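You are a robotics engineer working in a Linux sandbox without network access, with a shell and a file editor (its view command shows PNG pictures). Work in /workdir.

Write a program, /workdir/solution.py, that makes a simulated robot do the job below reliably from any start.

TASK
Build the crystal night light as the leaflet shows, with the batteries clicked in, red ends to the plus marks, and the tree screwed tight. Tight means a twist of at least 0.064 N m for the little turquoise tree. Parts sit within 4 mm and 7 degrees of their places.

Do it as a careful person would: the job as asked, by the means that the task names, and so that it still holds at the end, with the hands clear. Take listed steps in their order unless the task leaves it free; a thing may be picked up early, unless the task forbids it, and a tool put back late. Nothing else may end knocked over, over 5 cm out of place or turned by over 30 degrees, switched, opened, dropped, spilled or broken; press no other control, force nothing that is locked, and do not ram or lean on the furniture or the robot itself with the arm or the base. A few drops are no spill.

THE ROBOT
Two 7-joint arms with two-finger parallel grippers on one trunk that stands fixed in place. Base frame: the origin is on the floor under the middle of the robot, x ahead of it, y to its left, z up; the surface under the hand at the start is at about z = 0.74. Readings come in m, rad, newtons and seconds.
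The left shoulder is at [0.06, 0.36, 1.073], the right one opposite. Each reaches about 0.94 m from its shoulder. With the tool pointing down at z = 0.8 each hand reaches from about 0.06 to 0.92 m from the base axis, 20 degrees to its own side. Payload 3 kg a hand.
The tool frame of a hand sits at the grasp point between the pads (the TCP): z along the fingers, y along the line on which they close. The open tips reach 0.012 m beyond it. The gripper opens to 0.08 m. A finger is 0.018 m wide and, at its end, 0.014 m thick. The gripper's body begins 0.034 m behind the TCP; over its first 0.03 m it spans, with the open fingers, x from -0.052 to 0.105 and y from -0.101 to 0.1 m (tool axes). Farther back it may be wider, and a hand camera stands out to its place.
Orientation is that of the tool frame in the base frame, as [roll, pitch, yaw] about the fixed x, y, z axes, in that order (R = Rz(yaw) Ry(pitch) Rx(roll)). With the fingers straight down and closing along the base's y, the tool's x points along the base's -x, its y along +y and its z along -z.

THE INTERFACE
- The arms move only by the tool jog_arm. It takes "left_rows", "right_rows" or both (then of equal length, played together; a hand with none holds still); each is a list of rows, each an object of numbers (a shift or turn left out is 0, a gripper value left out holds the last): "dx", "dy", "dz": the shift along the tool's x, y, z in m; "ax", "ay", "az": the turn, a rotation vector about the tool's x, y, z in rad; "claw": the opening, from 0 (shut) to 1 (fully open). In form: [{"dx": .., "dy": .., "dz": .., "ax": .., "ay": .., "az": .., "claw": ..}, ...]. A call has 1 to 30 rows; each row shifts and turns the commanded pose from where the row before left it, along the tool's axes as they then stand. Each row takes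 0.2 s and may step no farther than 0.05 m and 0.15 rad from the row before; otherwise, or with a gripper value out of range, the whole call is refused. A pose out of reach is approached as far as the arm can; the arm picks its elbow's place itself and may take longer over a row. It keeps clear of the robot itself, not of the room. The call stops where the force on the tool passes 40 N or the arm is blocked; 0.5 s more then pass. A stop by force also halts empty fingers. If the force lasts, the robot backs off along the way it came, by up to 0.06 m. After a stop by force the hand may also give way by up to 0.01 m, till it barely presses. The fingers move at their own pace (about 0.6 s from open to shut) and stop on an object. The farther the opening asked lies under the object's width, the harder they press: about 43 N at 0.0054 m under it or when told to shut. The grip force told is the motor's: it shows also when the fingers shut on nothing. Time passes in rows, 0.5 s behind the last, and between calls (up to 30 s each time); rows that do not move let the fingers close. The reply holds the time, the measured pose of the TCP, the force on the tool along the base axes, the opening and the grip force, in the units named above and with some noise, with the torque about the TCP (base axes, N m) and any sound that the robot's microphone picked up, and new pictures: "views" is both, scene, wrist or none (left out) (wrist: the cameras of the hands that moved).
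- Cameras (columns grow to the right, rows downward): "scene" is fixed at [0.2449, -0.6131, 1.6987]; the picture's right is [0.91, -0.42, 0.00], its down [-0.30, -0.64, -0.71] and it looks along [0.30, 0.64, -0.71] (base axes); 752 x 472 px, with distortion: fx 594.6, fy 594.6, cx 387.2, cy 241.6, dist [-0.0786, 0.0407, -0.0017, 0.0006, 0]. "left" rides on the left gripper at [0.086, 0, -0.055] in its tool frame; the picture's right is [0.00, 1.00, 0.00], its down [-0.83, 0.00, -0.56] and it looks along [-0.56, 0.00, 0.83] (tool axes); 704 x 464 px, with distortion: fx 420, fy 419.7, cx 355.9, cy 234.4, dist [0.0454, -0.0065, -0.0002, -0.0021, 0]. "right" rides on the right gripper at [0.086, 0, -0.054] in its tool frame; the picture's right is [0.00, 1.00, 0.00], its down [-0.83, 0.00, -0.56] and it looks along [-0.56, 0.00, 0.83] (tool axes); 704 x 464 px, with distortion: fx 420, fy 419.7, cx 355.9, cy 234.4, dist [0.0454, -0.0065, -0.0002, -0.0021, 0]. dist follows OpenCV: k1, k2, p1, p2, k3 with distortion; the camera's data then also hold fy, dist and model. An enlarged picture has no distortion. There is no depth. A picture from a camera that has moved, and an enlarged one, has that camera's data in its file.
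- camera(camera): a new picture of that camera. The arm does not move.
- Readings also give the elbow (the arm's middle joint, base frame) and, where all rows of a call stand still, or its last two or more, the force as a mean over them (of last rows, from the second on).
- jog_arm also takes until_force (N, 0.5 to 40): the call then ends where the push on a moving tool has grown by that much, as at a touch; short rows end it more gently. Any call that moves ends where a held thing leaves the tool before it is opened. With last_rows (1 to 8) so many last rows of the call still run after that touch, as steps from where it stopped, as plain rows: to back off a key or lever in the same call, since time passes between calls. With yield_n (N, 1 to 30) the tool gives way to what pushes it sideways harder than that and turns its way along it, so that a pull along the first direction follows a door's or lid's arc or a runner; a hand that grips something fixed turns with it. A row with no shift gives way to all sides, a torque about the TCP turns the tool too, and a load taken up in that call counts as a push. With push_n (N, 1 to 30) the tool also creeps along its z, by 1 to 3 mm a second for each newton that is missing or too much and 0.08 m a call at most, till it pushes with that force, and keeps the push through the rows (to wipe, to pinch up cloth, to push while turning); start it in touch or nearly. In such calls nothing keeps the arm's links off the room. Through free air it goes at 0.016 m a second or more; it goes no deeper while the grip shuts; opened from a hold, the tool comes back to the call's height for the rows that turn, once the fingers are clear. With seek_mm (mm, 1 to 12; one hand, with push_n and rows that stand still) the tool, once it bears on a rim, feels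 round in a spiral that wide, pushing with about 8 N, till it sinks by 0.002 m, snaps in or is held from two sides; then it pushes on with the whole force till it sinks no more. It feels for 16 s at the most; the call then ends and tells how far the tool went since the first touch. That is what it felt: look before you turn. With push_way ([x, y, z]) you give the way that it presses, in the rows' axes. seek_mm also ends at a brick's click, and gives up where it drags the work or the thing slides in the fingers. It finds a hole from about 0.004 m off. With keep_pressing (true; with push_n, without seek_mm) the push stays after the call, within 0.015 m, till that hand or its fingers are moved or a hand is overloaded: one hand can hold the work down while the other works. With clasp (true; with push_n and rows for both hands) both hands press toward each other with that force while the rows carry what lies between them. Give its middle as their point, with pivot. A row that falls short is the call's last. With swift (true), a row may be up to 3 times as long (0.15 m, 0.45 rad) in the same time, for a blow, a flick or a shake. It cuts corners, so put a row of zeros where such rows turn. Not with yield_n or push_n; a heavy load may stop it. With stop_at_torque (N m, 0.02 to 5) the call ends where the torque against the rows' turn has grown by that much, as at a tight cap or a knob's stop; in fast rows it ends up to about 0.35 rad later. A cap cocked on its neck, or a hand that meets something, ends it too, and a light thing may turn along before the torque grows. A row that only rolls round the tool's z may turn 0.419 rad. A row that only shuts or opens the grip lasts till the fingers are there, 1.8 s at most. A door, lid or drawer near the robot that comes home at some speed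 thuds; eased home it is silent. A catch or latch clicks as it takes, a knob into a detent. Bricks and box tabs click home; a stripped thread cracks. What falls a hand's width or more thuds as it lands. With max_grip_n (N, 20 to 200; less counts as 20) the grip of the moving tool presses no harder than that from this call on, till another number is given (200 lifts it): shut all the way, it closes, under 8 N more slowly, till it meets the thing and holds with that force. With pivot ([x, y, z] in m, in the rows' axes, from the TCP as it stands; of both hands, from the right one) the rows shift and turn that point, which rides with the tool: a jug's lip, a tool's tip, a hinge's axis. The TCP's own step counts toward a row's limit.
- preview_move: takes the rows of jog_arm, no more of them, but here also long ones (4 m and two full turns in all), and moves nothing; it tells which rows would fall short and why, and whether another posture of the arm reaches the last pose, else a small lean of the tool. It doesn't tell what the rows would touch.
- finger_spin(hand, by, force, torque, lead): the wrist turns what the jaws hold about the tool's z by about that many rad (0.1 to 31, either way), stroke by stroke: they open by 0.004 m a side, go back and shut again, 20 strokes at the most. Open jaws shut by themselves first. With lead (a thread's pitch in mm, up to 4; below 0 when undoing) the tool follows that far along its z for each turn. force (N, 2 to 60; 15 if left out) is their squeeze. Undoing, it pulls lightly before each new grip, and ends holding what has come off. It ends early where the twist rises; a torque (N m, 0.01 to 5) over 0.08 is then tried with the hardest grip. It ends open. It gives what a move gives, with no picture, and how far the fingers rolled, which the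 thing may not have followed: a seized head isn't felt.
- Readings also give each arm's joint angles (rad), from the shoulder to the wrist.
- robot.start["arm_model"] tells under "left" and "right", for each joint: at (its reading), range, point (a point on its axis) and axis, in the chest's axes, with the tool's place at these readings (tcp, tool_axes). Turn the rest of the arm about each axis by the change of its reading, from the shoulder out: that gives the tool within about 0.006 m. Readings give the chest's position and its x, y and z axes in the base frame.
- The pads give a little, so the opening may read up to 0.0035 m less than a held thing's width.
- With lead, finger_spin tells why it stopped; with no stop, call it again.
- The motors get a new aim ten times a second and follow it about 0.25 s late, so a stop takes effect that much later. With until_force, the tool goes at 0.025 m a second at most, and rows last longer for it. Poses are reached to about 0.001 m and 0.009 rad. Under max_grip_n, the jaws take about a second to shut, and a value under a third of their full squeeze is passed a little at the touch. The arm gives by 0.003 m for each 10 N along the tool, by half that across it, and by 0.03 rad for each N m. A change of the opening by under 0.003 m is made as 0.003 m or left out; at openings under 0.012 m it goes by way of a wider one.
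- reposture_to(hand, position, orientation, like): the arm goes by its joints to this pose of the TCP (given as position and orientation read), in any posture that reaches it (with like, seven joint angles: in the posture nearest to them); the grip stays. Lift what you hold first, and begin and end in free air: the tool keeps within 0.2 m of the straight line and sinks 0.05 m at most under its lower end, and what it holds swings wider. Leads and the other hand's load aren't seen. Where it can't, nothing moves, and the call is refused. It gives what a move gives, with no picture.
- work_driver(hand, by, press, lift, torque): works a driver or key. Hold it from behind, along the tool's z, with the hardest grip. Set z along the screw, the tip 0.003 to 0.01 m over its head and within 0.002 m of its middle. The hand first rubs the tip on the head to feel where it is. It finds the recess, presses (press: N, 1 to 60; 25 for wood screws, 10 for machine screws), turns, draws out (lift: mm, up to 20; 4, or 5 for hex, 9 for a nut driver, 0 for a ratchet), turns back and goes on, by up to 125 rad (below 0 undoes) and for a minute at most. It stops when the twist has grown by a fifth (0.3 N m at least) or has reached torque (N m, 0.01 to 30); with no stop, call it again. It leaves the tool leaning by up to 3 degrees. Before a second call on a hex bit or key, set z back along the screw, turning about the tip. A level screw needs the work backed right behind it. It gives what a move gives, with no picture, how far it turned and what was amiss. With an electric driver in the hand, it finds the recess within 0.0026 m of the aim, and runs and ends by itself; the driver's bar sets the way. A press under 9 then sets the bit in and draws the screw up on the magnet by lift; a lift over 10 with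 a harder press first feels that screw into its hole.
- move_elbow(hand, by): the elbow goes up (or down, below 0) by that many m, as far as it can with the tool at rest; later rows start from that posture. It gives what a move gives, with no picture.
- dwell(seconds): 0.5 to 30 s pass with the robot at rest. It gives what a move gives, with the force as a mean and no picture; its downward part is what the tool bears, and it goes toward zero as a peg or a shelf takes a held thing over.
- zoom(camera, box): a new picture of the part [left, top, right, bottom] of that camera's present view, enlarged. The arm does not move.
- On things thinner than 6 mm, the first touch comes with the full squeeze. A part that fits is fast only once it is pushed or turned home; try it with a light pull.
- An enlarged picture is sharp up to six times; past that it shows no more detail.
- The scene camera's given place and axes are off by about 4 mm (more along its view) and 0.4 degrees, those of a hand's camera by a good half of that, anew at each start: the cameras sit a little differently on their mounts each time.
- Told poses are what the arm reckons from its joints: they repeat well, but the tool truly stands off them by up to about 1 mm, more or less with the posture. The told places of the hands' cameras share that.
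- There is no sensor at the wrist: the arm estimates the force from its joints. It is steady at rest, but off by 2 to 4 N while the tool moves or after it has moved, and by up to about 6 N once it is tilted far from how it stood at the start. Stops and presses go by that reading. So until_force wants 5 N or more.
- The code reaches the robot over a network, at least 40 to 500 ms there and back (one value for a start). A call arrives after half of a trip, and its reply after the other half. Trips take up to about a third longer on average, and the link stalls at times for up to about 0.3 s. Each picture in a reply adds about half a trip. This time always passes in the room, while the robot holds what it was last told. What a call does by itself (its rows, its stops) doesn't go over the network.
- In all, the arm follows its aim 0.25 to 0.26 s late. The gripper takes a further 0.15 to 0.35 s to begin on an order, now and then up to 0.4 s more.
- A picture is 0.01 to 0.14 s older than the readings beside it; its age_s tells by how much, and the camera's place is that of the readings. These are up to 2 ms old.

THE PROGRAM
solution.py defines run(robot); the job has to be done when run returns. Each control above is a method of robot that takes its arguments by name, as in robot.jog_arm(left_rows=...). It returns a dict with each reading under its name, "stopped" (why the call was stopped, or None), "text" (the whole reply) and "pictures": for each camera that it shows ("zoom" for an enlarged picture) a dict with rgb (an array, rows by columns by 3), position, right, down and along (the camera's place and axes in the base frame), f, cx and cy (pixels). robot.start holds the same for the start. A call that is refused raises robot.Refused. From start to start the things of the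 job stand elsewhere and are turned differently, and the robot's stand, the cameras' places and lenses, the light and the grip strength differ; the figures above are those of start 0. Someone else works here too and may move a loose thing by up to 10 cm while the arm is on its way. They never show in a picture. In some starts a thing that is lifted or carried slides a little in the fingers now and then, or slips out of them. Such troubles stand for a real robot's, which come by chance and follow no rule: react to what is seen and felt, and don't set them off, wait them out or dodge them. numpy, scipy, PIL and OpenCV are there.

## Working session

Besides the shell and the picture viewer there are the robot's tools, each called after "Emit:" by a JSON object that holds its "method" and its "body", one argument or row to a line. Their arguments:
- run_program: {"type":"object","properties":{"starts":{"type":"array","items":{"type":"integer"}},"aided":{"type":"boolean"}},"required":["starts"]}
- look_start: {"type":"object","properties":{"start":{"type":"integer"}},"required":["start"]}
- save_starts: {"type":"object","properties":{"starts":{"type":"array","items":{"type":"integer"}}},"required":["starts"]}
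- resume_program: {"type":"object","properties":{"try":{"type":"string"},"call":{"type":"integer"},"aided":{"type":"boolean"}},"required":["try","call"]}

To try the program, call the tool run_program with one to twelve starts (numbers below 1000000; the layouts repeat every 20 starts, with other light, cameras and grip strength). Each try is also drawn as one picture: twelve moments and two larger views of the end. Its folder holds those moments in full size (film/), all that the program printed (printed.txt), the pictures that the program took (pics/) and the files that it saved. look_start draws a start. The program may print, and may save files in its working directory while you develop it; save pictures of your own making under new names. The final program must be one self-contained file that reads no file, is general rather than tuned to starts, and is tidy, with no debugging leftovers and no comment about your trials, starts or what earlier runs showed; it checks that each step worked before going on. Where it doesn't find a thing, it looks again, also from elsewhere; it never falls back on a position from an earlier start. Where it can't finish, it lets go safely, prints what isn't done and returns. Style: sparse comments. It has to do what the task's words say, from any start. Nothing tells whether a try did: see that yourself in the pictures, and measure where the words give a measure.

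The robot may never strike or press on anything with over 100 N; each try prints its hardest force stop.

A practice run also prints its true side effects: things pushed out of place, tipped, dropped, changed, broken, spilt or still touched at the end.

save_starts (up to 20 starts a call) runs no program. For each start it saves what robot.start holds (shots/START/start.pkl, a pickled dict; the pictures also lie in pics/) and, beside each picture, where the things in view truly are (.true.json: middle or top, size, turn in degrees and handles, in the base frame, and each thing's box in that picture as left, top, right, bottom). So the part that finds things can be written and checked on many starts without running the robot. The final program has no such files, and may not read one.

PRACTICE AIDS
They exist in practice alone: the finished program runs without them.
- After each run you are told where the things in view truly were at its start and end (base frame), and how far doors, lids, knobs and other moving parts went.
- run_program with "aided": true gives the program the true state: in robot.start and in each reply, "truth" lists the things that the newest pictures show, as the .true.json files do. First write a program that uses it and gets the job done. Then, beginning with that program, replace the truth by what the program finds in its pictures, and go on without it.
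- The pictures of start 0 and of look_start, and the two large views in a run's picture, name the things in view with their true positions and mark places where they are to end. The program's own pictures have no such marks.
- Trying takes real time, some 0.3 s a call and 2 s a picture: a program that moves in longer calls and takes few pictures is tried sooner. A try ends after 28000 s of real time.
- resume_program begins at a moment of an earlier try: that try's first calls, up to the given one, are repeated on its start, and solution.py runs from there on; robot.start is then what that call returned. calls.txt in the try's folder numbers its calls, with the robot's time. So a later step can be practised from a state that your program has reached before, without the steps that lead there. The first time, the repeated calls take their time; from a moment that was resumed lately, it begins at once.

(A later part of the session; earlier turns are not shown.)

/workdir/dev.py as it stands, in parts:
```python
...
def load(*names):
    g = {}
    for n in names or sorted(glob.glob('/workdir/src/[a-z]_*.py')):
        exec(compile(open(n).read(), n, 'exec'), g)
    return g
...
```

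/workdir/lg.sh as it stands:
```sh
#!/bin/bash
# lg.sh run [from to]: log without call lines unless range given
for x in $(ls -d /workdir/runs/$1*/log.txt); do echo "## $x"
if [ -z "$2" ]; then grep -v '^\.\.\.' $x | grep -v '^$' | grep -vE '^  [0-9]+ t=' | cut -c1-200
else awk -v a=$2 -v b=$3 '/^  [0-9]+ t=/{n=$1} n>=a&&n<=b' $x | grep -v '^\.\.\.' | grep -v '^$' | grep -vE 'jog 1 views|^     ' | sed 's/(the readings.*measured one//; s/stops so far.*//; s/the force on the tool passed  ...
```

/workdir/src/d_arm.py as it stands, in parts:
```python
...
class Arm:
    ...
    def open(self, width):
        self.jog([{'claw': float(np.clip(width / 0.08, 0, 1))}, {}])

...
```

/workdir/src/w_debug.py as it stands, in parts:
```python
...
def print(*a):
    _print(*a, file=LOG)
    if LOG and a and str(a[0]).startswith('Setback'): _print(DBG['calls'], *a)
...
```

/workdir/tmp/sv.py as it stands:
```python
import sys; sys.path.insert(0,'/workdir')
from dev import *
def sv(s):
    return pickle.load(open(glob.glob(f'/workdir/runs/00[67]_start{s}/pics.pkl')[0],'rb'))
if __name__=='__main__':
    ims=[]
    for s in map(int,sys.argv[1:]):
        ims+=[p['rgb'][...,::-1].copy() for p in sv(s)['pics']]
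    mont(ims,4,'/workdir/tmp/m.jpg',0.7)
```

Emit:
{"method": "run_program", "body": {
  "starts": [26,27,36,37,38,39],
  "aided": true
}}

```text
start 26: the program ran to its end; ended at 829 s after 444 calls; force stops 0; side effects: none; picture: runs/023_start26/film.png
truly, at the start (base frame, m): weighted lamp base middle [0.47, 0.161, 0.764], turned 118.0 degrees; green lamp board middle [0.304, 0.365, 0.746], turned 163.0 degrees; lamp cover middle [0.446, 0.402, 0.775], turned -168.0 degrees; rose quartz crystal middle [0.251, 0.073, 0.759], turned -144.0 degrees; rose quartz crystal middle [0.287, 0.252, 0.759], turned -90.0 degrees; rose quartz crystal middle [0.427, -0.09, 0.759], turned 46.0 degrees; rose quartz crystal middle [0.548, 0.012, 0.747], turned -14.0 degrees; clear case middle [0.668, 0.43, 0.822], turned 84.0 degrees; blue battery middle [0.241, -0.092, 0.747], turned -85.0 degrees; blue battery middle [0.498, -0.098, 0.747], turned 69.0 degrees; blue battery middle [0.279, 0.361, 0.749], turned 86.0 degrees; little turquoise tree middle [0.325, 0.151, 0.761], turned 101.0 degrees; green sign middle [0.531, -0.265, 0.779], turned -90.0 degrees; leaflet middle [0.72, -0.43, 0.873], turned -90.0 degrees; stand shelf middle [0.462, -0.265, 0.758], turned -90.0 degrees; shelf rest middle [0.411, -0.265, 0.754], turned -90.0 degrees
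truly, at the end (base frame, m): weighted lamp base middle [0.47, 0.162, 0.764], turned 118.0 degrees; lamp cover middle [0.47, 0.162, 0.793], turned 119.0 degrees; rose quartz crystal middle [0.425, 0.175, 0.818], turned -122.0 degrees; rose quartz crystal middle [0.484, 0.207, 0.818], turned -62.0 degrees; rose quartz crystal middle [0.515, 0.148, 0.818], turned 59.0 degrees; rose quartz crystal middle [0.457, 0.116, 0.818], turned -61.0 degrees; clear case middle [0.47, 0.162, 0.84], turned 119.0 degrees; little turquoise tree middle [0.47, 0.162, 0.855], turned 69.0 degrees; stepped side middle [0.433, -0.651, 0.85], turned -90.0 degrees; walnut stand base middle [0.433, -0.5, 0.749], turned -90.0 degrees; leaflet middle [0.718, 0.114, 0.873], turned -76.0 degrees; stepped side middle [0.433, -0.699, 0.85], turned -90.0 degrees; crystal block middle [0.471, -0.002, 0.748], turned -95.0 degrees; stand shelf middle [0.384, -0.265, 0.758], turned -90.0 degrees; slotted block middle [0.434, -0.675, 0.75], turned -90.0 degrees; stand shelf middle [0.306, -0.265, 0.758], turned -90.0 degrees
420 Setback: there is no clear way
420 Setback: there is no clear way

start 27: the program ran to its end; ended at 983 s after 533 calls; force stops 1, the hardest at 40 N; side effects: none; picture: runs/023_start27/film.png
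truly, at the start (base frame, m): weighted lamp base middle [0.369, 0.263, 0.764], turned 81.0 degrees; green lamp board middle [0.298, 0.421, 0.746], turned -100.0 degrees; lamp cover middle [0.428, 0.459, 0.775], turned 5.0 degrees; rose quartz crystal middle [0.587, 0.294, 0.759], turned -75.0 degrees; rose quartz crystal middle [0.486, 0.275, 0.759], turned -97.0 degrees; rose quartz crystal middle [0.51, 0.014, 0.759], turned 71.0 degrees; rose quartz crystal middle [0.471, 0.016, 0.759], turned -79.0 degrees; clear case middle [0.664, 0.484, 0.822], turned 171.0 degrees; blue battery middle [0.365, 0.076, 0.747], turned 152.0 degrees; blue battery middle [0.484, 0.217, 0.747], turned 115.0 degrees; blue battery middle [0.317, 0.397, 0.749], turned -98.0 degrees; little turquoise tree middle [0.557, 0.156, 0.761], turned 123.0 degrees; leaflet middle [0.742, 0.181, 0.873], turned -97.0 degrees; green sign middle [0.531, -0.165, 0.779], turned -90.0 degrees; crystal block middle [0.456, 0.1, 0.748], turned -90.0 degrees; stand shelf middle [0.462, -0.165, 0.758], turned -90.0 degrees
truly, at the end (base frame, m): weighted lamp base middle [0.37, 0.263, 0.764], turned 81.0 degrees; lamp cover middle [0.37, 0.264, 0.793], turned -9.0 degrees; rose quartz crystal middle [0.398, 0.226, 0.818], turned -129.0 degrees; rose quartz crystal middle [0.333, 0.236, 0.818], turned -68.0 degrees; rose quartz crystal middle [0.343, 0.302, 0.818], turned -9.0 degrees; rose quartz crystal middle [0.408, 0.291, 0.818], turned -68.0 degrees; clear case middle [0.664, 0.484, 0.822], turned 171.0 degrees; little turquoise tree middle [0.37, 0.264, 0.858], turned 66.0 degrees; stepped side middle [0.433, -0.551, 0.85], turned -90.0 degrees; stepped side middle [0.433, -0.599, 0.85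], turned -90.0 degrees; walnut stand base middle [0.433, -0.4, 0.749], turned -90.0 degrees; slotted block middle [0.434, -0.575, 0.75], turned -90.0 degrees; purple amethyst tree middle [0.401, -0.665, 0.772], turned -90.0 degrees; orange carnelian tree middle [0.321, -0.665, 0.772], turned -90.0 degrees; leaflet middle [0.742, 0.181, 0.873], turned -97.0 degrees; crystal block middle [0.456, 0.1, 0.748], turned -90.0 degrees
366 Setback: the tree did not screw down
390 Setback: the tree does not keep its place
405 Setback: the tree is not where it was
425 Setback: the tree does not keep its place
451 Setback: the tree does not keep its place
466 Setback: the tree is not where it was
479 Setback: the tree is not where it was
494 Setback: the tree is not where it was
509 Setback: the tree is not where it was
529 Setback: the tree does not keep its place

start 36: the program ran to its end; ended at 843 s after 444 calls; force stops 0; side effects: none; picture: runs/023_start36/film.png
truly, at the start (base frame, m): weighted lamp base middle [0.362, 0.142, 0.764], turned 3.0 degrees; green lamp board middle [0.344, 0.41, 0.746], turned 155.0 degrees; lamp cover middle [0.531, 0.323, 0.775], turned -98.0 degrees; rose quartz crystal middle [0.577, -0.05, 0.759], turned -9.0 degrees; rose quartz crystal middle [0.527, 0.043, 0.759], turned -150.0 degrees; rose quartz crystal middle [0.495, 0.226, 0.759], turned -119.0 degrees; rose quartz crystal middle [0.26, 0.084, 0.759], turned -63.0 degrees; clear case middle [0.686, 0.402, 0.822], turned -70.0 degrees; blue battery middle [0.422, -0.107, 0.747], turned -76.0 degrees; blue battery middle [0.257, 0.028, 0.747], turned 89.0 degrees; blue battery middle [0.259, 0.19, 0.747], turned 86.0 degrees; little turquoise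 tree middle [0.317, -0.07, 0.761], turned 64.0 degrees; crystal block middle [0.456, 0.0, 0.748], turned -90.0 degrees; leaflet middle [0.734, 0.082, 0.873], turned -83.0 degrees; green sign middle [0.531, -0.265, 0.779], turned -90.0 degrees; stand shelf middle [0.462, -0.265, 0.758], turned -90.0 degrees
truly, at the end (base frame, m): weighted lamp base middle [0.361, 0.142, 0.764], turned 1.0 degrees; lamp cover middle [0.361, 0.142, 0.793], turned -88.0 degrees; rose quartz crystal middle [0.327, 0.173, 0.818], turned -28.0 degrees; rose quartz crystal middle [0.33, 0.107, 0.818], turned -147.0 degrees; rose quartz crystal middle [0.393, 0.176, 0.818], turned -147.0 degrees; rose quartz crystal middle [0.396, 0.11, 0.818], turned -27.0 degrees; clear case middle [0.362, 0.141, 0.84], turned -88.0 degrees; little turquoise tree middle [0.361, 0.142, 0.855], turned 27.0 degrees; stepped side middle [0.433, -0.651, 0.85], turned -90.0 degrees; walnut stand base middle [0.433, -0.5, 0.749], turned -90.0 degrees; stepped side middle [0.433, -0.699, 0.85], turned -90.0 degrees; leaflet middle [0.734, 0.082, 0.873], turned -83.0 degrees; crystal block middle [0.456, 0.0, 0.748], turned -90.0 degrees; stand shelf middle [0.384, -0.265, 0.758], turned -90.0 degrees; slotted block middle [0.434, -0.675, 0.75], turned -90.0 degrees; stand shelf middle [0.306, -0.265, 0.758], turned -90.0 degrees

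start 37: the program ran to its end; ended at 912 s after 546 calls; force stops 0; side effects: pressed on wallx+ with the arm or base; picture: runs/023_start37/film.png
truly, at the start (base frame, m): weighted lamp base middle [0.425, 0.279, 0.764], turned -87.0 degrees; green lamp board middle [0.296, 0.425, 0.746], turned -91.0 degrees; lamp cover middle [0.428, 0.431, 0.775], turned 177.0 degrees; rose quartz crystal middle [0.297, 0.018, 0.759], turned -61.0 degrees; rose quartz crystal middle [0.566, 0.199, 0.759], turned 75.0 degrees; rose quartz crystal middle [0.541, 0.165, 0.759], turned -89.0 degrees; rose quartz crystal middle [0.269, 0.077, 0.759], turned 123.0 degrees; clear case middle [0.579, 0.517, 0.822], turned 93.0 degrees; blue battery middle [0.538, 0.295, 0.747], turned -121.0 degrees; blue battery middle [0.494, 0.005, 0.747], turned -46.0 degrees; blue battery middle [0.331, 0.27, 0.747], turned -97.0 degrees; little turquoise tree middle [0.274, 0.264, 0.761], turned -39.0 degrees; leaflet middle [0.727, 0.137, 0.873], turned -100.0 degrees; green sign middle [0.531, -0.165, 0.779], turned -90.0 degrees; leaflet middle [0.72, -0.33, 0.873], turned -90.0 degrees; stand shelf middle [0.462, -0.165, 0.758], turned -90.0 degrees
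truly, at the end (base frame, m): weighted lamp base middle [0.425, 0.279, 0.764], turned -87.0 degrees; lamp cover middle [0.426, 0.278, 0.793], turned -177.0 degrees; rose quartz crystal middle [0.46, 0.248, 0.818], turned -27.0 degrees; rose quartz crystal middle [0.395, 0.244, 0.818], turned 94.0 degrees; rose quartz crystal middle [0.457, 0.313, 0.818], turned -87.0 degrees; rose quartz crystal middle [0.391, 0.309, 0.818], turned 153.0 degrees; clear case middle [0.579, 0.517, 0.822], turned 93.0 degrees; little turquoise tree middle [0.274, 0.264, 0.761], turned -39.0 degrees; stepped side middle [0.433, -0.551, 0.85], turned -90.0 degrees; stepped side middle [0.433, -0.599, 0.85], turned -90.0 degrees; walnut stand base middle [0.433, -0.4, 0.749], turned -90.0 degrees; slotted block middle [0.434, -0.575, 0.75], turned -90.0 degrees; purple amethyst tree middle [0.401, -0.665, 0.772], turned -90.0 degrees; orange carnelian tree middle [0.321, -0.665, 0.772], turned -90.0 degrees; leaflet middle [0.727, 0.137, 0.873], turned -100.0 degrees; crystal block middle [0.456, 0.1, 0.748], turned -90.0 degrees
318 Setback: the arm refused a move: it found no way there; nothing moved
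343 Setback: the fingers did not get down to the tree
367 Setback: the arm refused a move: it found no way there; nothing moved
390 Setback: the arm refused a move: it found no way there; nothing moved
414 Setback: the fingers did not get down to the tree
440 Setback: the fingers did not get down to the tree
466 Setback: the fingers did not get down to the tree
492 Setback: the fingers did not get down to the tree
518 Setback: the fingers did not get down to the tree
541 Setback: the arm refused a move: it found no way there; nothing moved

start 38: the program ran to its end; ended at 448 s after 255 calls; force stops 0; side effects: none; picture: runs/023_start38/film.png
truly, at the start (base frame, m): weighted lamp base middle [0.33, 0.185, 0.764], turned -96.0 degrees; green lamp board middle [0.319, 0.411, 0.746], turned -70.0 degrees; lamp cover middle [0.529, 0.271, 0.775], turned -171.0 degrees; rose quartz crystal middle [0.342, 0.323, 0.759], turned 57.0 degrees; rose quartz crystal middle [0.581, -0.045, 0.759], turned 138.0 degrees; rose quartz crystal middle [0.568, 0.106, 0.759], turned 139.0 degrees; rose quartz crystal middle [0.435, 0.249, 0.759], turned -63.0 degrees; clear case middle [0.573, 0.464, 0.822], turned 87.0 degrees; blue battery middle [0.526, 0.15, 0.747], turned 78.0 degrees; blue battery middle [0.289, 0.04, 0.747], turned -166.0 degrees; blue battery middle [0.305, 0.437, 0.749], turned 14.0 degrees; little turquoise tree middle [0.281, -0.021, 0.761], turned 83.0 degrees; crystal block middle [0.456, 0.05, 0.748], turned -90.0 degrees; battery rest middle [0.326, 0.075, 0.748], turned -90.0 degrees; leaflet middle [0.726, 0.173, 0.873], turned -92.0 degrees; green sign middle [0.531, -0.215, 0.779], turned -90.0 degrees
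truly, at the end (base frame, m): weighted lamp base middle [0.33, 0.185, 0.764], turned -96.0 degrees; green lamp board middle [0.319, 0.411, 0.746], turned -70.0 degrees; lamp cover middle [0.529, 0.271, 0.775], turned -171.0 degrees; rose quartz crystal middle [0.342, 0.323, 0.759], turned 57.0 degrees; rose quartz crystal middle [0.581, -0.045, 0.759], turned 138.0 degrees; rose quartz crystal middle [0.568, 0.106, 0.759], turned 139.0 degrees; rose quartz crystal middle [0.435, 0.249, 0.759], turned -63.0 degrees; clear case middle [0.573, 0.464, 0.822], turned 87.0 degrees; blue battery middle [0.33, 0.185, 0.771], turned -97.0 degrees; blue battery middle [0.289, 0.04, 0.747], turned -166.0 degrees; blue battery middle [0.305, 0.437, 0.749], turned 14.0 degrees; stepped side middle [0.433, -0.601, 0.85], turned -90.0 degrees; stepped side middle [0.433, -0.649, 0.85], turned -90.0 degrees; walnut stand base middle [0.433, -0.45, 0.749], turned -90.0 degrees; leaflet middle [0.726, 0.173, 0.873], turned -92.0 degrees; slotted block middle [0.434, -0.625, 0.75], turned -90.0 degrees
39 Setback: the battery is not where it was
89 Setback: the arm refused a move: it found no way there; nothing moved
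109 Setback: the arm refused a move: it found no way there; nothing moved
129 Setback: the arm refused a move: it found no way there; nothing moved
150 Setback: the fingers did not get down to the battery
171 Setback: the arm refused a move: it found no way there; nothing moved
191 Setback: the arm refused a move: it found no way there; nothing moved
211 Setback: the arm refused a move: it found no way there; nothing moved
231 Setback: the arm refused a move: it found no way there; nothing moved
251 Setback: the arm refused a move: it found no way there; nothing moved

start 39: the program ran to its end; ended at 883 s after 440 calls; force stops 0; side effects: none; picture: runs/023_start39/film.png
truly, at the start (base frame, m): weighted lamp base middle [0.551, 0.145, 0.764], turned -90.0 degrees; green lamp board middle [0.486, 0.368, 0.746], turned -146.0 degrees; lamp cover middle [0.645, 0.296, 0.775], turned -69.0 degrees; rose quartz crystal middle [0.433, 0.186, 0.759], turned -146.0 degrees; rose quartz crystal middle [0.443, -0.087, 0.759], turned 159.0 degrees; rose quartz crystal middle [0.684, -0.133, 0.759], turned -129.0 degrees; rose quartz crystal middle [0.519, -0.091, 0.759], turned -100.0 degrees; clear case middle [0.841, 0.406, 0.822], turned -8.0 degrees; blue battery middle [0.404, 0.107, 0.747], turned -19.0 degrees; blue battery middle [0.687, 0.065, 0.747], turned -86.0 degrees; blue battery middle [0.475, 0.01, 0.759], turned 65.0 degrees; little turquoise tree middle [0.576, -0.104, 0.761], turned 109.0 degrees; green sign middle [0.681, -0.265, 0.779], turned -90.0 degrees; stand shelf middle [0.612, -0.265, 0.758], turned -90.0 degrees; shelf rest middle [0.561, -0.265, 0.754], turned -90.0 degrees; stand shelf middle [0.534,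 -0.265, 0.758], turned -90.0 degrees
truly, at the end (base frame, m): weighted lamp base middle [0.551, 0.144, 0.764], turned -90.0 degrees; lamp cover middle [0.551, 0.145, 0.793], turned -90.0 degrees; rose quartz crystal middle [0.518, 0.177, 0.818], turned -180.0 degrees; rose quartz crystal middle [0.519, 0.111, 0.818], turned -179.0 degrees; rose quartz crystal middle [0.585, 0.112, 0.818], turned -119.0 degrees; rose quartz crystal middle [0.583, 0.177, 0.818], turned -60.0 degrees; clear case middle [0.55, 0.145, 0.84], turned 1.0 degrees; little turquoise tree middle [0.551, 0.145, 0.855], turned -5.0 degrees; leaflet middle [0.862, 0.037, 0.873], turned -80.0 degrees; crystal block middle [0.606, 0.0, 0.748], turned -90.0 degrees; walnut stand base middle [0.583, -0.5, 0.749], turned -90.0 degrees; stepped side middle [0.583, -0.651, 0.85], turned -90.0 degrees; stand shelf middle [0.456, -0.265, 0.758], turned -90.0 degrees; stepped side middle [0.583, -0.699, 0.85], turned -90.0 degrees; battery rest middle [0.489, -0.008, 0.748], turned -117.0 degrees; stand shelf middle [0.534, -0.265, 0.758], turned -90.0 degrees
70 Setback: the battery is not where it was
93 Setback: the fingers did not get down to the battery
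```

```bash
cd /workdir && python sm.py 023_start27 | cut -c1-260; W=330 ./lg.sh 023_start27 335 372
```

```text
## 023_start27
dq0.53@16
[32] calibration [-0.66 -1.11 1.84 -1.94 -3.21 1.45 -2.09 -1.02 0. 0. 0. 1.6 ] [0.79 0.91 0.92 0.81]
34 battery c2.3 l0 w14 h4.6 <snap> h-0.7 S0.91/0.4
64 battery c5.5 l0 w14 h3.4 <snap> h-1.1 S0.9/0.9
92 battery c8.7 l10 w14 h4.3 <snap> h-0.6 E79/137@121 S0.89/1.5
126 board c4.5 l10 w25 E123/213@132 E74/215@138 R h-0.6 h-0.9 S0.97/0.5
161 cover c2.0 l10 w24 h-0.8 !!40N@182 h-0.8 S0.98/0.8
189 crystal c1.6 l0 w14
194 crystal c1.6 l0 w14 h-0.4 h-0.5 S0.88/0.3
221 crystal c1.8 l10 w14
225 crystal c1.8 l10 w14 h-0.1 h-0.1 S0.87/0.3
251 crystal c2.6 l10 w14
256 crystal c2.6 l10 w14 h-0.2 h-0.3 E64/220@279 S0.89/0.6
284 crystal c3.1 l20 w14 h-0.3 h-0.4 S0.86/0.5
312 tree c4.4 l28 w50 insp0.59
338 tree c2.0 l0 w50 load0.79/5.9/0 h2.0 h2.0 spin3.334[18  WALL=-16 ELBOW=124 room=-16 q=1.36,-0.63,-1.30,2.88,-1.01,0.74,-2.66 the arm was blocked (forearm on something outside); the commanded pose is now] W-16 E124/-16@362 LEANT@362 spin-5.061[26  ELBOW=176
Setback: the tree did not screw down
377 tree c2.5 l2 w50 insp0.5
382 tree c2.5 l1 w50
385 tree c2.5 l2 w50
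Setback: the tree does not keep its place
401 tree c2.5 l0 w50 insp0.16
Setback: the tree is not where it was
415 tree c2.4 l3 w50 insp0.36
419 tree c2.4 l4 w50 insp0.38
422 tree c2.5 l2 w50 insp0.43
Setback: the tree does not keep its place
437 tree c2.4 l2 w50 insp0.43
442 tree c2.5 l2 w50 insp0.49
445 tree c2.4 l0 w50
Setback: the tree does not keep its place
462 tree c2.5 l0 w50 insp0.15
Setback: the tree is not where it was
476 tree c2.3 l4 w50 insp0.19
Setback: the tree is not where it was
489 tree c2.5 l2 w50 insp0.34
Setback: the tree is not where it was
505 tree c2.5 l0 w50 insp0.15
Setback: the tree is not where it was
519 tree c2.4 l4 w50 insp0.39
523 tree c2.4 l5 w50 insp0.43
526 tree c2.5 l2 w50 insp0.38
Setback: the tree does not keep its place
[533] END due tree
## /workdir/runs/023_start27/log.txt
  335 t=603.9 rep 0  p=[438.3  92.7 956.7] F=[ 0.8 -0.1 -2.5] w=62.4 g=0  q=0.43,0.31,0.09,1.95,0.21,1.57,-1.84 way=0.99  
  336 t=606.1 rep 0  p=[ 472.   191.1 1058. ] F=[ 1.6 -0.1 -3.2] w=62.4 g=0  q=0.38,0.08,-0.06,1.97,0.14,1.68,-0.86 way=0.97  
  337 t=608.4 rep 0  p=[ 461.5  295.5 1150.8] F=[ 1.6  0.5 -3.9] w=62.4 g=0  q=0.14,-0.15,-0.01,1.99,0.06,1.79,0.13 way=0.99  
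[338] glance False res 0.51/3
[338] == take tree 2.0 [339.91  20.9  774.  ] lean 0 0.05 0.066
  339 t=611.8 rep 0  p=[457.6 135.3 983.8] F=[ 0.4  0.3 -1.6] w=62.4 g=0 dq=0.20 q=0.31,-0.02,0.20,2.30,0.04,1.11,0.37 way=0.67  
  340 t=613.7 rep 0  p=[339.7  21.5 858.4] F=[-1.1 -0.1 -0.5] w=62.4 g=0  q=0.84,0.10,0.04,2.60,-0.02,0.43,0.63 way=0.68  
  341 t=615.3 jog 2  p=[339.9  21.2 858.6] F=[-1.1 -0.4 -0.3] w=66.4 g=0    
[342] inspect tree False [0.72] [ 1.17 -0.11  0.    0.    0.    0.  ]
  343 t=618.5 jog 6  p=[341.1  20.1 825.2] F=[-0.3  0.2 -0.5] w=66.4 g=0    
[344] inspect tree False [0.68] [-0.06 -0.    0.    0.    0.    0.  ]
  345 t=621.3 jog 4 until=9 p=[341.2  20.9 814.5] F=[ 0.   0.2 -0.2] w=66.4 g=0    
  346 t=623.5 jog 7 until=9 p=[341.1  21.2 797.9] F=[0.  0.7 0.4] w=66.4 g=0    
  347 t=625.4 jog 3 max_g=28 p=[341.   21.2 797.9] F=[-0.4  0.7  0. ] w=50.2 g=26    
  348 t=627.1 jog 4  p=[340.7  21.3 812.4] F=[ 0.4  0.5 -2.5] w=50.2 g=26    
  349 t=628.2 jog 2  p=[340.9  21.2 837.4] F=[-0.7  0.2 -2.2] w=50.1 g=26    
[350] load tree 0.79 [-1.39  0.18  5.74  0.02  0.17  0.07] (0.006, np.float64(0.0))
  351 t=632.2 rep 0  p=[367.9 264.4 927.7] F=[ 0.4  0.3 -0.9] w=49.9 g=25  q=0.89,-0.54,-0.70,2.92,-0.52,0.72,0.52 way=0.74  
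[352] load tree 0.8 [-0.14  0.11 -0.11  0.12  0.19 -0.  ] 
[352] carrier 0.93 [ 0.38 -0.46  0.    0.    0.   -0.  ]
  353 t=635.0 jog 4  p=[368.7 264.  901.6] F=[ 0.  -0.6 -0.7] w=49.9 g=25    
[354] load tree 0.73 [ 0.34  0.15 -0.36  0.12  0.02  0.04] (0.012, np.float64(0.4537856055185257))
[354] carrier 0.95 [ 0.14  0.19  0.    0.    0.   -0.05]
  355 t=638.7 jog 4 until=7 p=[369.5 263.3 897. ] F=[-0.7 -0.6 -0.3] w=49.9 g=25    
  356 t=639.9 jog 2 until=7 p=[369.8 263.5 894.9] F=[-0.9  0.1 -0.2] w=49.9 g=25    
  357 t=642.8 jog 11 until=7 p=[369.4 263.5 884.6] F=[ 1.  -1.3  0.1] w=49.9 g=25   row 11: touch 
[357] height [ 0.22 -0.18  2.03]
  358 t=646.0 jog 12 push_=5 p=[369.4 263.6 884.6] F=[ 1.7 -1.5  4.8] w=49.9 g=25    
[358] height [ 0.22 -0.08  2.03]
[358] upright [-1.08  0.46  4.9   0.32  0.06 -0.  ]
  359 t=648.0 jog 2  p=[369.4 263.6 884.6] F=[ 0.4 -0.4 -0.2] w=61.9 g=0    
  360 t=649.3 jog 3 until=9 p=[369.9 264.2 877.3] F=[ 0.1  0.  -0.7] w=61.9 g=0    
  361 t=650.5 jog 2 until=9 p=[370.8 264.  879.8] F=[ 0.6  0.2 -1.7] w=61.9 g=0    
  362 t=658.2 fin 0 by=25.0 force=20.0 torqu=0.09 lead=1.0 p=[369.4 264.2 879.3] F=[-0.5  0.  -1. ] w=50.2 g=18  WALL=-16 ELBOW=124 room=-16 q=1.36,-0.63,-1.30,2.88,-1.01,0.74,-2.66 the arm was blocked (forearm on something outside); the commanded pose is now the measured one the left forearm leant on something, up to 12 N 
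  363 t=667.9 fin 0 by=-10.334 force=20.0 torqu=0.09 lead=-1.0 p=[369.6 264.5 884.2] F=[ 0.5  0.  -3.1] w=50.2 g=26  ELBOW=176 room=136 q=0.48,-0.28,-0.22,2.96,-0.14,0.46,1.81 it has come off its thread and is still held the left forearm leant on something, up to 7 N 
  364 t=669.5 jog 2  p=[369.5 264.4 885.1] F=[ 0.3 -0.5 -2.1] w=62.1 g=0    
  365 t=671.5 jog 6  p=[369.8 264.  904.4] F=[-0.5  0.  -1.6] w=62.1 g=0    
  366 t=672.9 jog 3  p=[369.  264.5 945.8] F=[-0.3 -0.1 -1.7] w=62.1 g=0  ELBOW=46 room=108 q=0.46,-0.50,-0.19,2.92,-0.14,0.71,1.81  
Setback: the tree did not screw down
  367 t=675.0 rep 0  p=[ 424.5  302.2 1003.7] F=[-0.1  1.4 -2. ] w=62.1 g=0  q=0.28,-0.30,-0.11,2.54,-0.05,1.16,0.94 way=0.88  
  368 t=677.2 rep 0  p=[ 459.   325.1 1070. ] F=[ 1.7  0.  -1.7] w=62.1 g=0  q=0.12,-0.10,-0.05,2.15,0.03,1.62,0.06 way=0.88  
  370 t=680.3 rep 0  p=[ 637.3  364.8 1074.4] F=[ 0.9  2.1 -3.8] w=62.1 g=0  q=-0.01,0.37,-0.00,1.51,-0.00,1.69,-0.01 way=0.65  
  372 t=683.2 rep 0  p=[ 598.2   43.  1068.9] F=[ 1.7  0.8 -3.6] w=62.1 g=0  q=0.44,0.59,0.02,1.19,0.22,1.83,0.47 way=0.48  
```

```bash
cd /workdir && python sm.py 023_start38 | cut -c1-260; W=260 ./lg.sh 023_start38 78 92;  W=260 ./lg.sh 023_start38 138 152
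```

```text
## 023_start38
[33] calibration [-0.32 -4.1 1.16 -2.03 -0.28 -1.72 1.51 -2.13 0. 0. 0. -2.06] [0.74 0.91 0.78 0.5 ]
35 battery c2.8 l0 w14 insp0.0
Setback: the battery is not where it was
50 battery c4.7 l0 w14 h3.8 <snap> h-0.7 S0.92/0.5
81 battery c14.2 l22 w14 R R R R
Setback: the arm refused a move: it found no way there; nothing moved
101 battery c16.7 l22 w14 R R R R
Setback: the arm refused a move: it found no way there; nothing moved
121 battery c19.7 l22 w14 R R R R
Setback: the arm refused a move: it found no way there; nothing moved
141 battery c7.3 l10 w14 insp0.52
Setback: the fingers did not get down to the battery dq0.54@158
163 battery c22.6 l22 w14 R R R R
Setback: the arm refused a move: it found no way there; nothing moved
183 battery c25.8 l22 w14 R R R R
Setback: the arm refused a move: it found no way there; nothing moved
203 battery c29.2 l22 w14 R R R R
Setback: the arm refused a move: it found no way there; nothing moved
223 battery c31.6 l22 w14 R R R R
Setback: the arm refused a move: it found no way there; nothing moved
243 battery c35.2 l22 w14 R R R R
Setback: the arm refused a move: it found no way there; nothing moved
[255] END due battery
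## /workdir/runs/023_start38/log.txt
  78 t=147.9 rep 0  p=[335.9 119.2 844.9] F=[-0.1 -0.8  1.2] w=17.9 g=0  q=1.67,0.21,-1.04,2.59,0.69,0.91,0.98 way=0.80  
  79 t=150.0 rep 0  p=[408.  125.1 968.9] F=[-0.4 -1.   2.6] w=17.9 g=0  q=0.98,0.05,-0.56,2.28,0.41,1.35,0.59 way=0.69  
  80 t=152.2 rep 0  p=[ 460.8  246.4 1150.8] F=[-0.8 -2.7  2.5] w=17.9 g=0  q=0.24,-0.13,-0.02,1.97,0.11,1.78,0.22 way=0.74  
[81] glance False res 0.43/2
[81] == take battery 14.2 [305.5  438.26 747.16] lean 22 0.0143 0.0303
  82 t=157.0 rep 0  p=[ 547.6  235.1 1117.3] F=[-1.  -2.   2.1] w=17.9 g=0  q=0.46,-0.24,-0.43,2.33,0.93,1.06,-0.76 way=0.98  
  83 t=159.3 rep 0  p=[502.2 406.  968.5] F=[0.5 0.9 2.2] w=17.9 g=0  q=0.73,-0.36,-0.89,2.71,1.76,0.33,-1.76 way=0.99  
[84] reposture_to REFUSED it found no way there; nothing moved
  85 t=161.2 rep 0  p=[407.6 436.  874.3] F=[-2.4  0.9  0. ] w=17.9 g=0  q=0.78,-0.25,-1.03,2.83,2.13,0.21,-2.16 way=0.41  
[86] reposture_to REFUSED it found no way there; nothing moved
  87 t=162.7 rep 0  p=[349.3 442.4 841.5] F=[-1.  -0.8  1. ] w=17.9 g=0  q=0.75,-0.19,-1.03,2.89,2.31,0.17,-2.34 way=0.18  
[88] reposture_to REFUSED it found no way there; nothing moved
[89] reposture_to REFUSED it found no way there; nothing moved
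Setback: the arm refused a move: it found no way there; nothing moved
  90 t=165.3 rep 0  p=[501.9 393.8 991.9] F=[-2.   0.2  1.9] w=17.9 g=0  q=0.53,-0.38,-0.73,2.74,1.60,0.49,-1.63 way=0.71  
  91 t=167.3 rep 0  p=[ 489.4  303.7 1126.5] F=[ 1.7 -0.9  2. ] w=17.9 g=0  q=0.22,-0.43,-0.36,2.48,0.79,1.14,-0.84 way=0.81  
  92 t=169.3 rep 0  p=[ 379.2  386.1 1187. ] F=[-0.4 -1.7  1.5] w=17.9 g=0  q=-0.07,-0.49,0.00,2.22,-0.03,1.79,-0.06 way=0.81  
## /workdir/runs/023_start38/log.txt
  138 t=247.4 rep 0  p=[ 457.2  -63.6 1069.5] F=[-0.1 -1.2  2.3] w=17.9 g=0  q=0.66,0.36,0.04,1.57,0.32,1.63,0.66 way=0.55  
[139] twins board [0.84 0.8 ] [0.   0.61]
[139] twins board [0.2  0.12] [0.3 0. ]
[139] twins board [0.21 0.09] [0.35 0.  ]
  140 t=254.1 rep 0  p=[ 460.6  246.5 1150.9] F=[-0.5 -1.9  1.2] w=17.9 g=0  q=0.24,-0.13,-0.01,1.97,0.10,1.78,0.22 way=0.48  
[141] glance False res 0.31/4
[141] == take battery 7.3 [288.99  41.29 747.16] lean 10 0.0143 0.0193
  142 t=259.4 rep 0  p=[ 449.8  133.8 1020.1] F=[-1.  -1.3  3.2] w=17.9 g=0  q=0.37,-0.03,0.08,2.20,0.18,1.33,-0.63 way=0.85  
  143 t=261.6 rep 0  p=[385.3  60.1 905.3] F=[-0.3 -1.4  2.1] w=17.9 g=0  q=0.47,0.07,0.21,2.44,0.26,0.86,-1.47 way=0.84  
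  144 t=263.7 rep 0  p=[298.9  43.9 816.7] F=[-1.1 -1.2  0.4] w=17.9 g=0  q=0.76,0.16,0.14,2.67,0.35,0.41,-2.33 way=0.86  
  145 t=264.8 jog 2  p=[298.9  43.9 816.7] F=[-0.9 -1.3  0.3] w=17.9 g=0    
[146] inspect battery False [0.52] [ 1.35 -0.41  0.   -0.    0.    0.66]
  147 t=267.8 jog 6  p=[297.1  42.4 784.3] F=[ 0.1 -2.   2. ] w=17.9 g=0  ELBOW=36 room=190 q=0.75,0.28,0.17,2.65,0.38,0.31,-2.35  
[148] inspect battery False [0.65] [ 0.63  0.04  0.    0.   -0.    0.46]
  149 t=270.4 jog 4 until=9 p=[296.5  41.6 772.4] F=[-1.  -1.8  0.6] w=17.9 g=0    
  150 t=272.1 jog 7 until=9 p=[296.4  41.6 768.9] F=[-1.1 -0.2  2.7] w=17.9 g=0   row 5: touch 
Setback: the fingers did not get down to the battery
  151 t=274.5 jog 8  p=[300.6  43.4 816.8] F=[-0.9 -1.4  0.8] w=17.9 g=0  ELBOW=53 room=179 q=0.74,0.17,0.16,2.67,0.34,0.41,-2.30  
  152 t=276.7 rep 0  p=[349.9   4.  917.4] F=[-0.6 -1.1  1.5] w=17.9 g=0  q=0.75,0.05,0.08,2.42,0.30,0.83,-1.31 way=0.99  
```

```bash
cd /workdir && cat tmp/ck.py && cat tmp/t3.py && cat tmp/dry.py && python -c "
import pickle,numpy as np
s=pickle.load(open('shots/18/start.pkl','rb'))
m=s['arm_model']['left']
print(np.round(m['range'],2)); print(np.round(m['point'],3)); print(np.round(m['axis'],2)); print(m['at'], m['tcp'])
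"; ls runs/023_start38/pics | head -20
```

```text
import sys; sys.path.insert(0,'/workdir'); sys.path.insert(0,'/workdir/tmp')
from sv import *
import os
g=load(*sorted(glob.glob('/workdir/src/[a-w]_*.py'))); globals().update(g)
class R: pass
def state(run,call=None):
    f=glob.glob(f'/workdir/runs/{run}*/ck.pkl')[0]; ck=pickle.load(open(f,'rb'))
    r=R(); r.start=sv(int(f.split('start')[1].split('/')[0])%20)['start']; b=Builder(r); restore(b,ck[call or max(ck)]); return b
def pic(run,n):
    f=glob.glob(f'/workdir/runs/{run}*/pics/{n:03d}_left.png')[0]; d=json.load(open(f[:-3]+'json')); d['rgb']=cv2.imread(f)[...,::-1]; return d
def calls(run):
    """my call number -> picture number, for wrist looks"""
    d=glob.glob(f'/workdir/runs/{run}*/')[0]
    mine=[int(l.split()[0]) for l in open(d+'log.txt') if re.match(r'  \d+ t=.*views=wrist',l)]
    pics=sorted(int(os.path.basename(f)[:3]) for f in glob.glob(d+'pics/*_left.png'))
    return dict(zip(mine[::-1],pics[::-1]))
def view(run,call,b,over=False):
    d=glob.glob(f'/workdir/runs/{run}*/')[0]
    line=[l for l in open(d+'log.txt') if l.startswith(f'  {call} t=')][0]
    p=pic(run,calls(run)[call]); C=pose(p['position'],Rotation.from_matrix(np.column_stack([p['right'],p['down'],p['along']])).as_matrix())
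    T=C@inv(CAMERA); T[:3,3]=np.array(re.search(r'p=\[(.*?)\]',line)[1].split(),float)*MM
    w=float(re.search(r' w=([\d.]+)',line)[1])*MM
    v=View(p,T,b.arm.mount,[Box(s,T,2*MM) for s in finger_solids(w)]); v.balance(b.arm.grey)
    if over:
        s=b.scene; px=v.project(grid(range(50,400,8),range(-600,-30,8),[0])+(s.front,s.left,s.table)); px=px[v.frames(px)&pick_pixels(v.clear,px)]
        v.balance(np.median(pick_pixels(v.rgb,px),0))
    return v
import sys; sys.path.insert(0,'/workdir/tmp')
from ck import *
np.set_printoptions(precision=2)
run,call=sys.argv[1],int(sys.argv[2])
b=state(run,call)
s=b.scene; arm=b.arm; pl=b.planner
L=[l for l in open(glob.glob(f'/workdir/runs/{run}*/log.txt')[0]) if re.match(r'  \d+ t=',l) and int(l.split()[0])<=call]
arm.q=np.array(re.search(r'q=(\S+) way',[l for l in L if ' rep ' in l][-1])[1].split(','),float); arm.T=arm.chain.tools(arm.q[None])[0]; arm.width=float(re.search(r' w=(\S+)',L[-1])[1])*MM
print('front,left',s.front,s.left, arm.q)
if b.load: goal=pl.deliveries(b.load,b.to_seat(b.carried()))[0][1]
else: goal=b.choose(b.due())[0].posture
print('goal',goal)
qs=np.linspace(arm.q,goal,13); Ts=arm.chain.tools(qs); bx=s.obstacles()
for q,T in zip(qs,Ts): print(q,T[:3,3]*1000, pl.hand_room(T[None],arm.width,bx)*1000, pl.arm_room(q[None],bx)*1000)
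t=time.time()
try: print(pl.route(goal,b.load))
except Trouble as e: print(e)
print(time.time()-t)
"""dry.py parity trials: virtual builds, with one random displacement"""
import sys; sys.path.insert(0,'/workdir/tmp')
from ck import *
_print=g["_print"]; g["log"]=lambda *a:None
class Dry(Builder):
    def travel(self,q):
        self.planner.route(q,self.load); self.arm.q=q; self.arm.T=self.arm.chain.tools(q[None])[0]
    def glance(self):
        s=self.scene; c=np.array([s.front,s.left,s.table]); self.visit([camera_over(*c+(0.19+d,-0.34,0.5),6) for d in (0,0.04,-0.04)])
    def survey(self,e=0): self.glance()
    def back_off(self): pass
    def take(self,plan,thing,errand):
        self.travel(plan.posture); self.n+=1
        if self.n==self.when:
            s=self.scene
            for _ in range(300):
                a=rng.random()*6.28; d=0.04+0.06*rng.random(); T=shift(d*np.cos(a),d*np.sin(a))@pose(thing.middle)@turn(Z,rng.normal(0,0.3))@pose(-thing.middle)@thing.T
                P=carry(T,thing.kind.skin)
                if P[:,0].min()>s.front+0.01 and P[:,1].max()<s.left-0.01 and min(b.gap(P).min() for b in s.obstacles(thing))>0.004 and not s.propped(thing):
                    thing.T=T; self.out+=f' [{thing.kind.name[:3]} moved {(thing.middle[:2]*1000).round()}]'; return self.take(*self.choose(self.due()))
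        self.out+=f' {thing.kind.name[:3]}{plan.cost:.0f}'
        self.arm.width=self.load_width=plan.width; self.load=Thing(thing.kind,inv(plan.grasp)); self.scene.loose.remove(thing)
        self.arm.q=self.arm.chain.solve(raised(thing.T@plan.grasp,0.04)[None],self.arm.q[None])[0][0]; self.arm.T=self.arm.chain.tools(self.arm.q[None])[0]
    def set_down(self,goal):
        self.scene.loose.append(Thing(self.load.kind,goal)); self.load=None; self.out+='*'
    def install(self,seat):
        t=Thing(self.load.kind,seat); self.load=None; s=self.scene
        self.arm.q=self.arm.chain.solve(backed(self.arm.T,0.02)[None],self.arm.q[None])[0][0]
        if t.kind is COVER: t,s.carrier=s.carrier,Thing(SET_COVER,seat)
        s.fitted.append(t)
g['report']=lambda *a:None; g['MOST']=1; g['MOVES']=20
for n in (map(int,sys.argv[3:]) if sys.argv[3:] else range(int(sys.argv[1]),20,2)):
  for k in eval(sys.argv[2]):
    rng=np.random.default_rng(100*n+k)
    r=R(); r.start=sv(n)['start']; r.Refused=KeyError; b=Dry(r); restore(b,pickle.load(open(f'/workdir/tmp/scene{n}.pkl','rb')))
    b.n=0; b.out=''; b.when=rng.integers(1,13) if k else -1; t=time.time()
    g['print']=lambda *a: setattr(b,'out',b.out+' <'+' '.join(map(str,a[1:]))+'>')
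    b.build()
    _print(n,k,'FAIL' if b.due() else 'ok',f'{time.time()-t:.0f}s',b.out,flush=True)
    if b.due():
        from topview import topview
        cv2.imwrite(f'/workdir/tmp/fail_{n}_{k}.png',topview(b,f'{n} {k} {b.due().name} front {b.scene.front:.2f}')); pickle.dump(dump(b),open(f'/workdir/tmp/fail_{n}_{k}.pkl','wb'))
[[-2.86  2.86]
 [-1.73  1.73]
 [-2.86  2.86]
 [ 0.1   3.04]
 [-2.86  2.86]
 [-0.58  3.12]
 [-3.65  2.08]]
[[ 0.06   0.36   0.   ]
 [ 0.06   0.36   0.   ]
 [-0.106  0.294  0.261]
 [-0.042  0.318  0.307]
 [ 0.316  0.459  0.227]
 [ 0.316  0.459  0.227]
 [ 0.397  0.491  0.12 ]]
[[ 0.    0.   -1.  ]
 [-0.37  0.93  0.  ]
 [ 0.52  0.21 -0.83]
 [-0.36  0.93  0.  ]
 [-0.85 -0.34  0.41]
 [-0.37  0.93  0.  ]
 [ 0.    0.    1.  ]]
[-0.38013, -0.5997, 0.00785, 2.58832, 0.00471, 1.15384, -0.3749] [0.3974, 0.4914, 0.0199]
000_left.json
000_left.png
000_right.json
000_right.png
000_scene.json
000_scene.png
003_left.json
003_left.png
007_left.json
007_left.png
010_left.json
010_left.png
013_left.json
013_left.png
015_left.json
015_left.png
018_left.json
018_left.png
023_left.json
023_left.png
```

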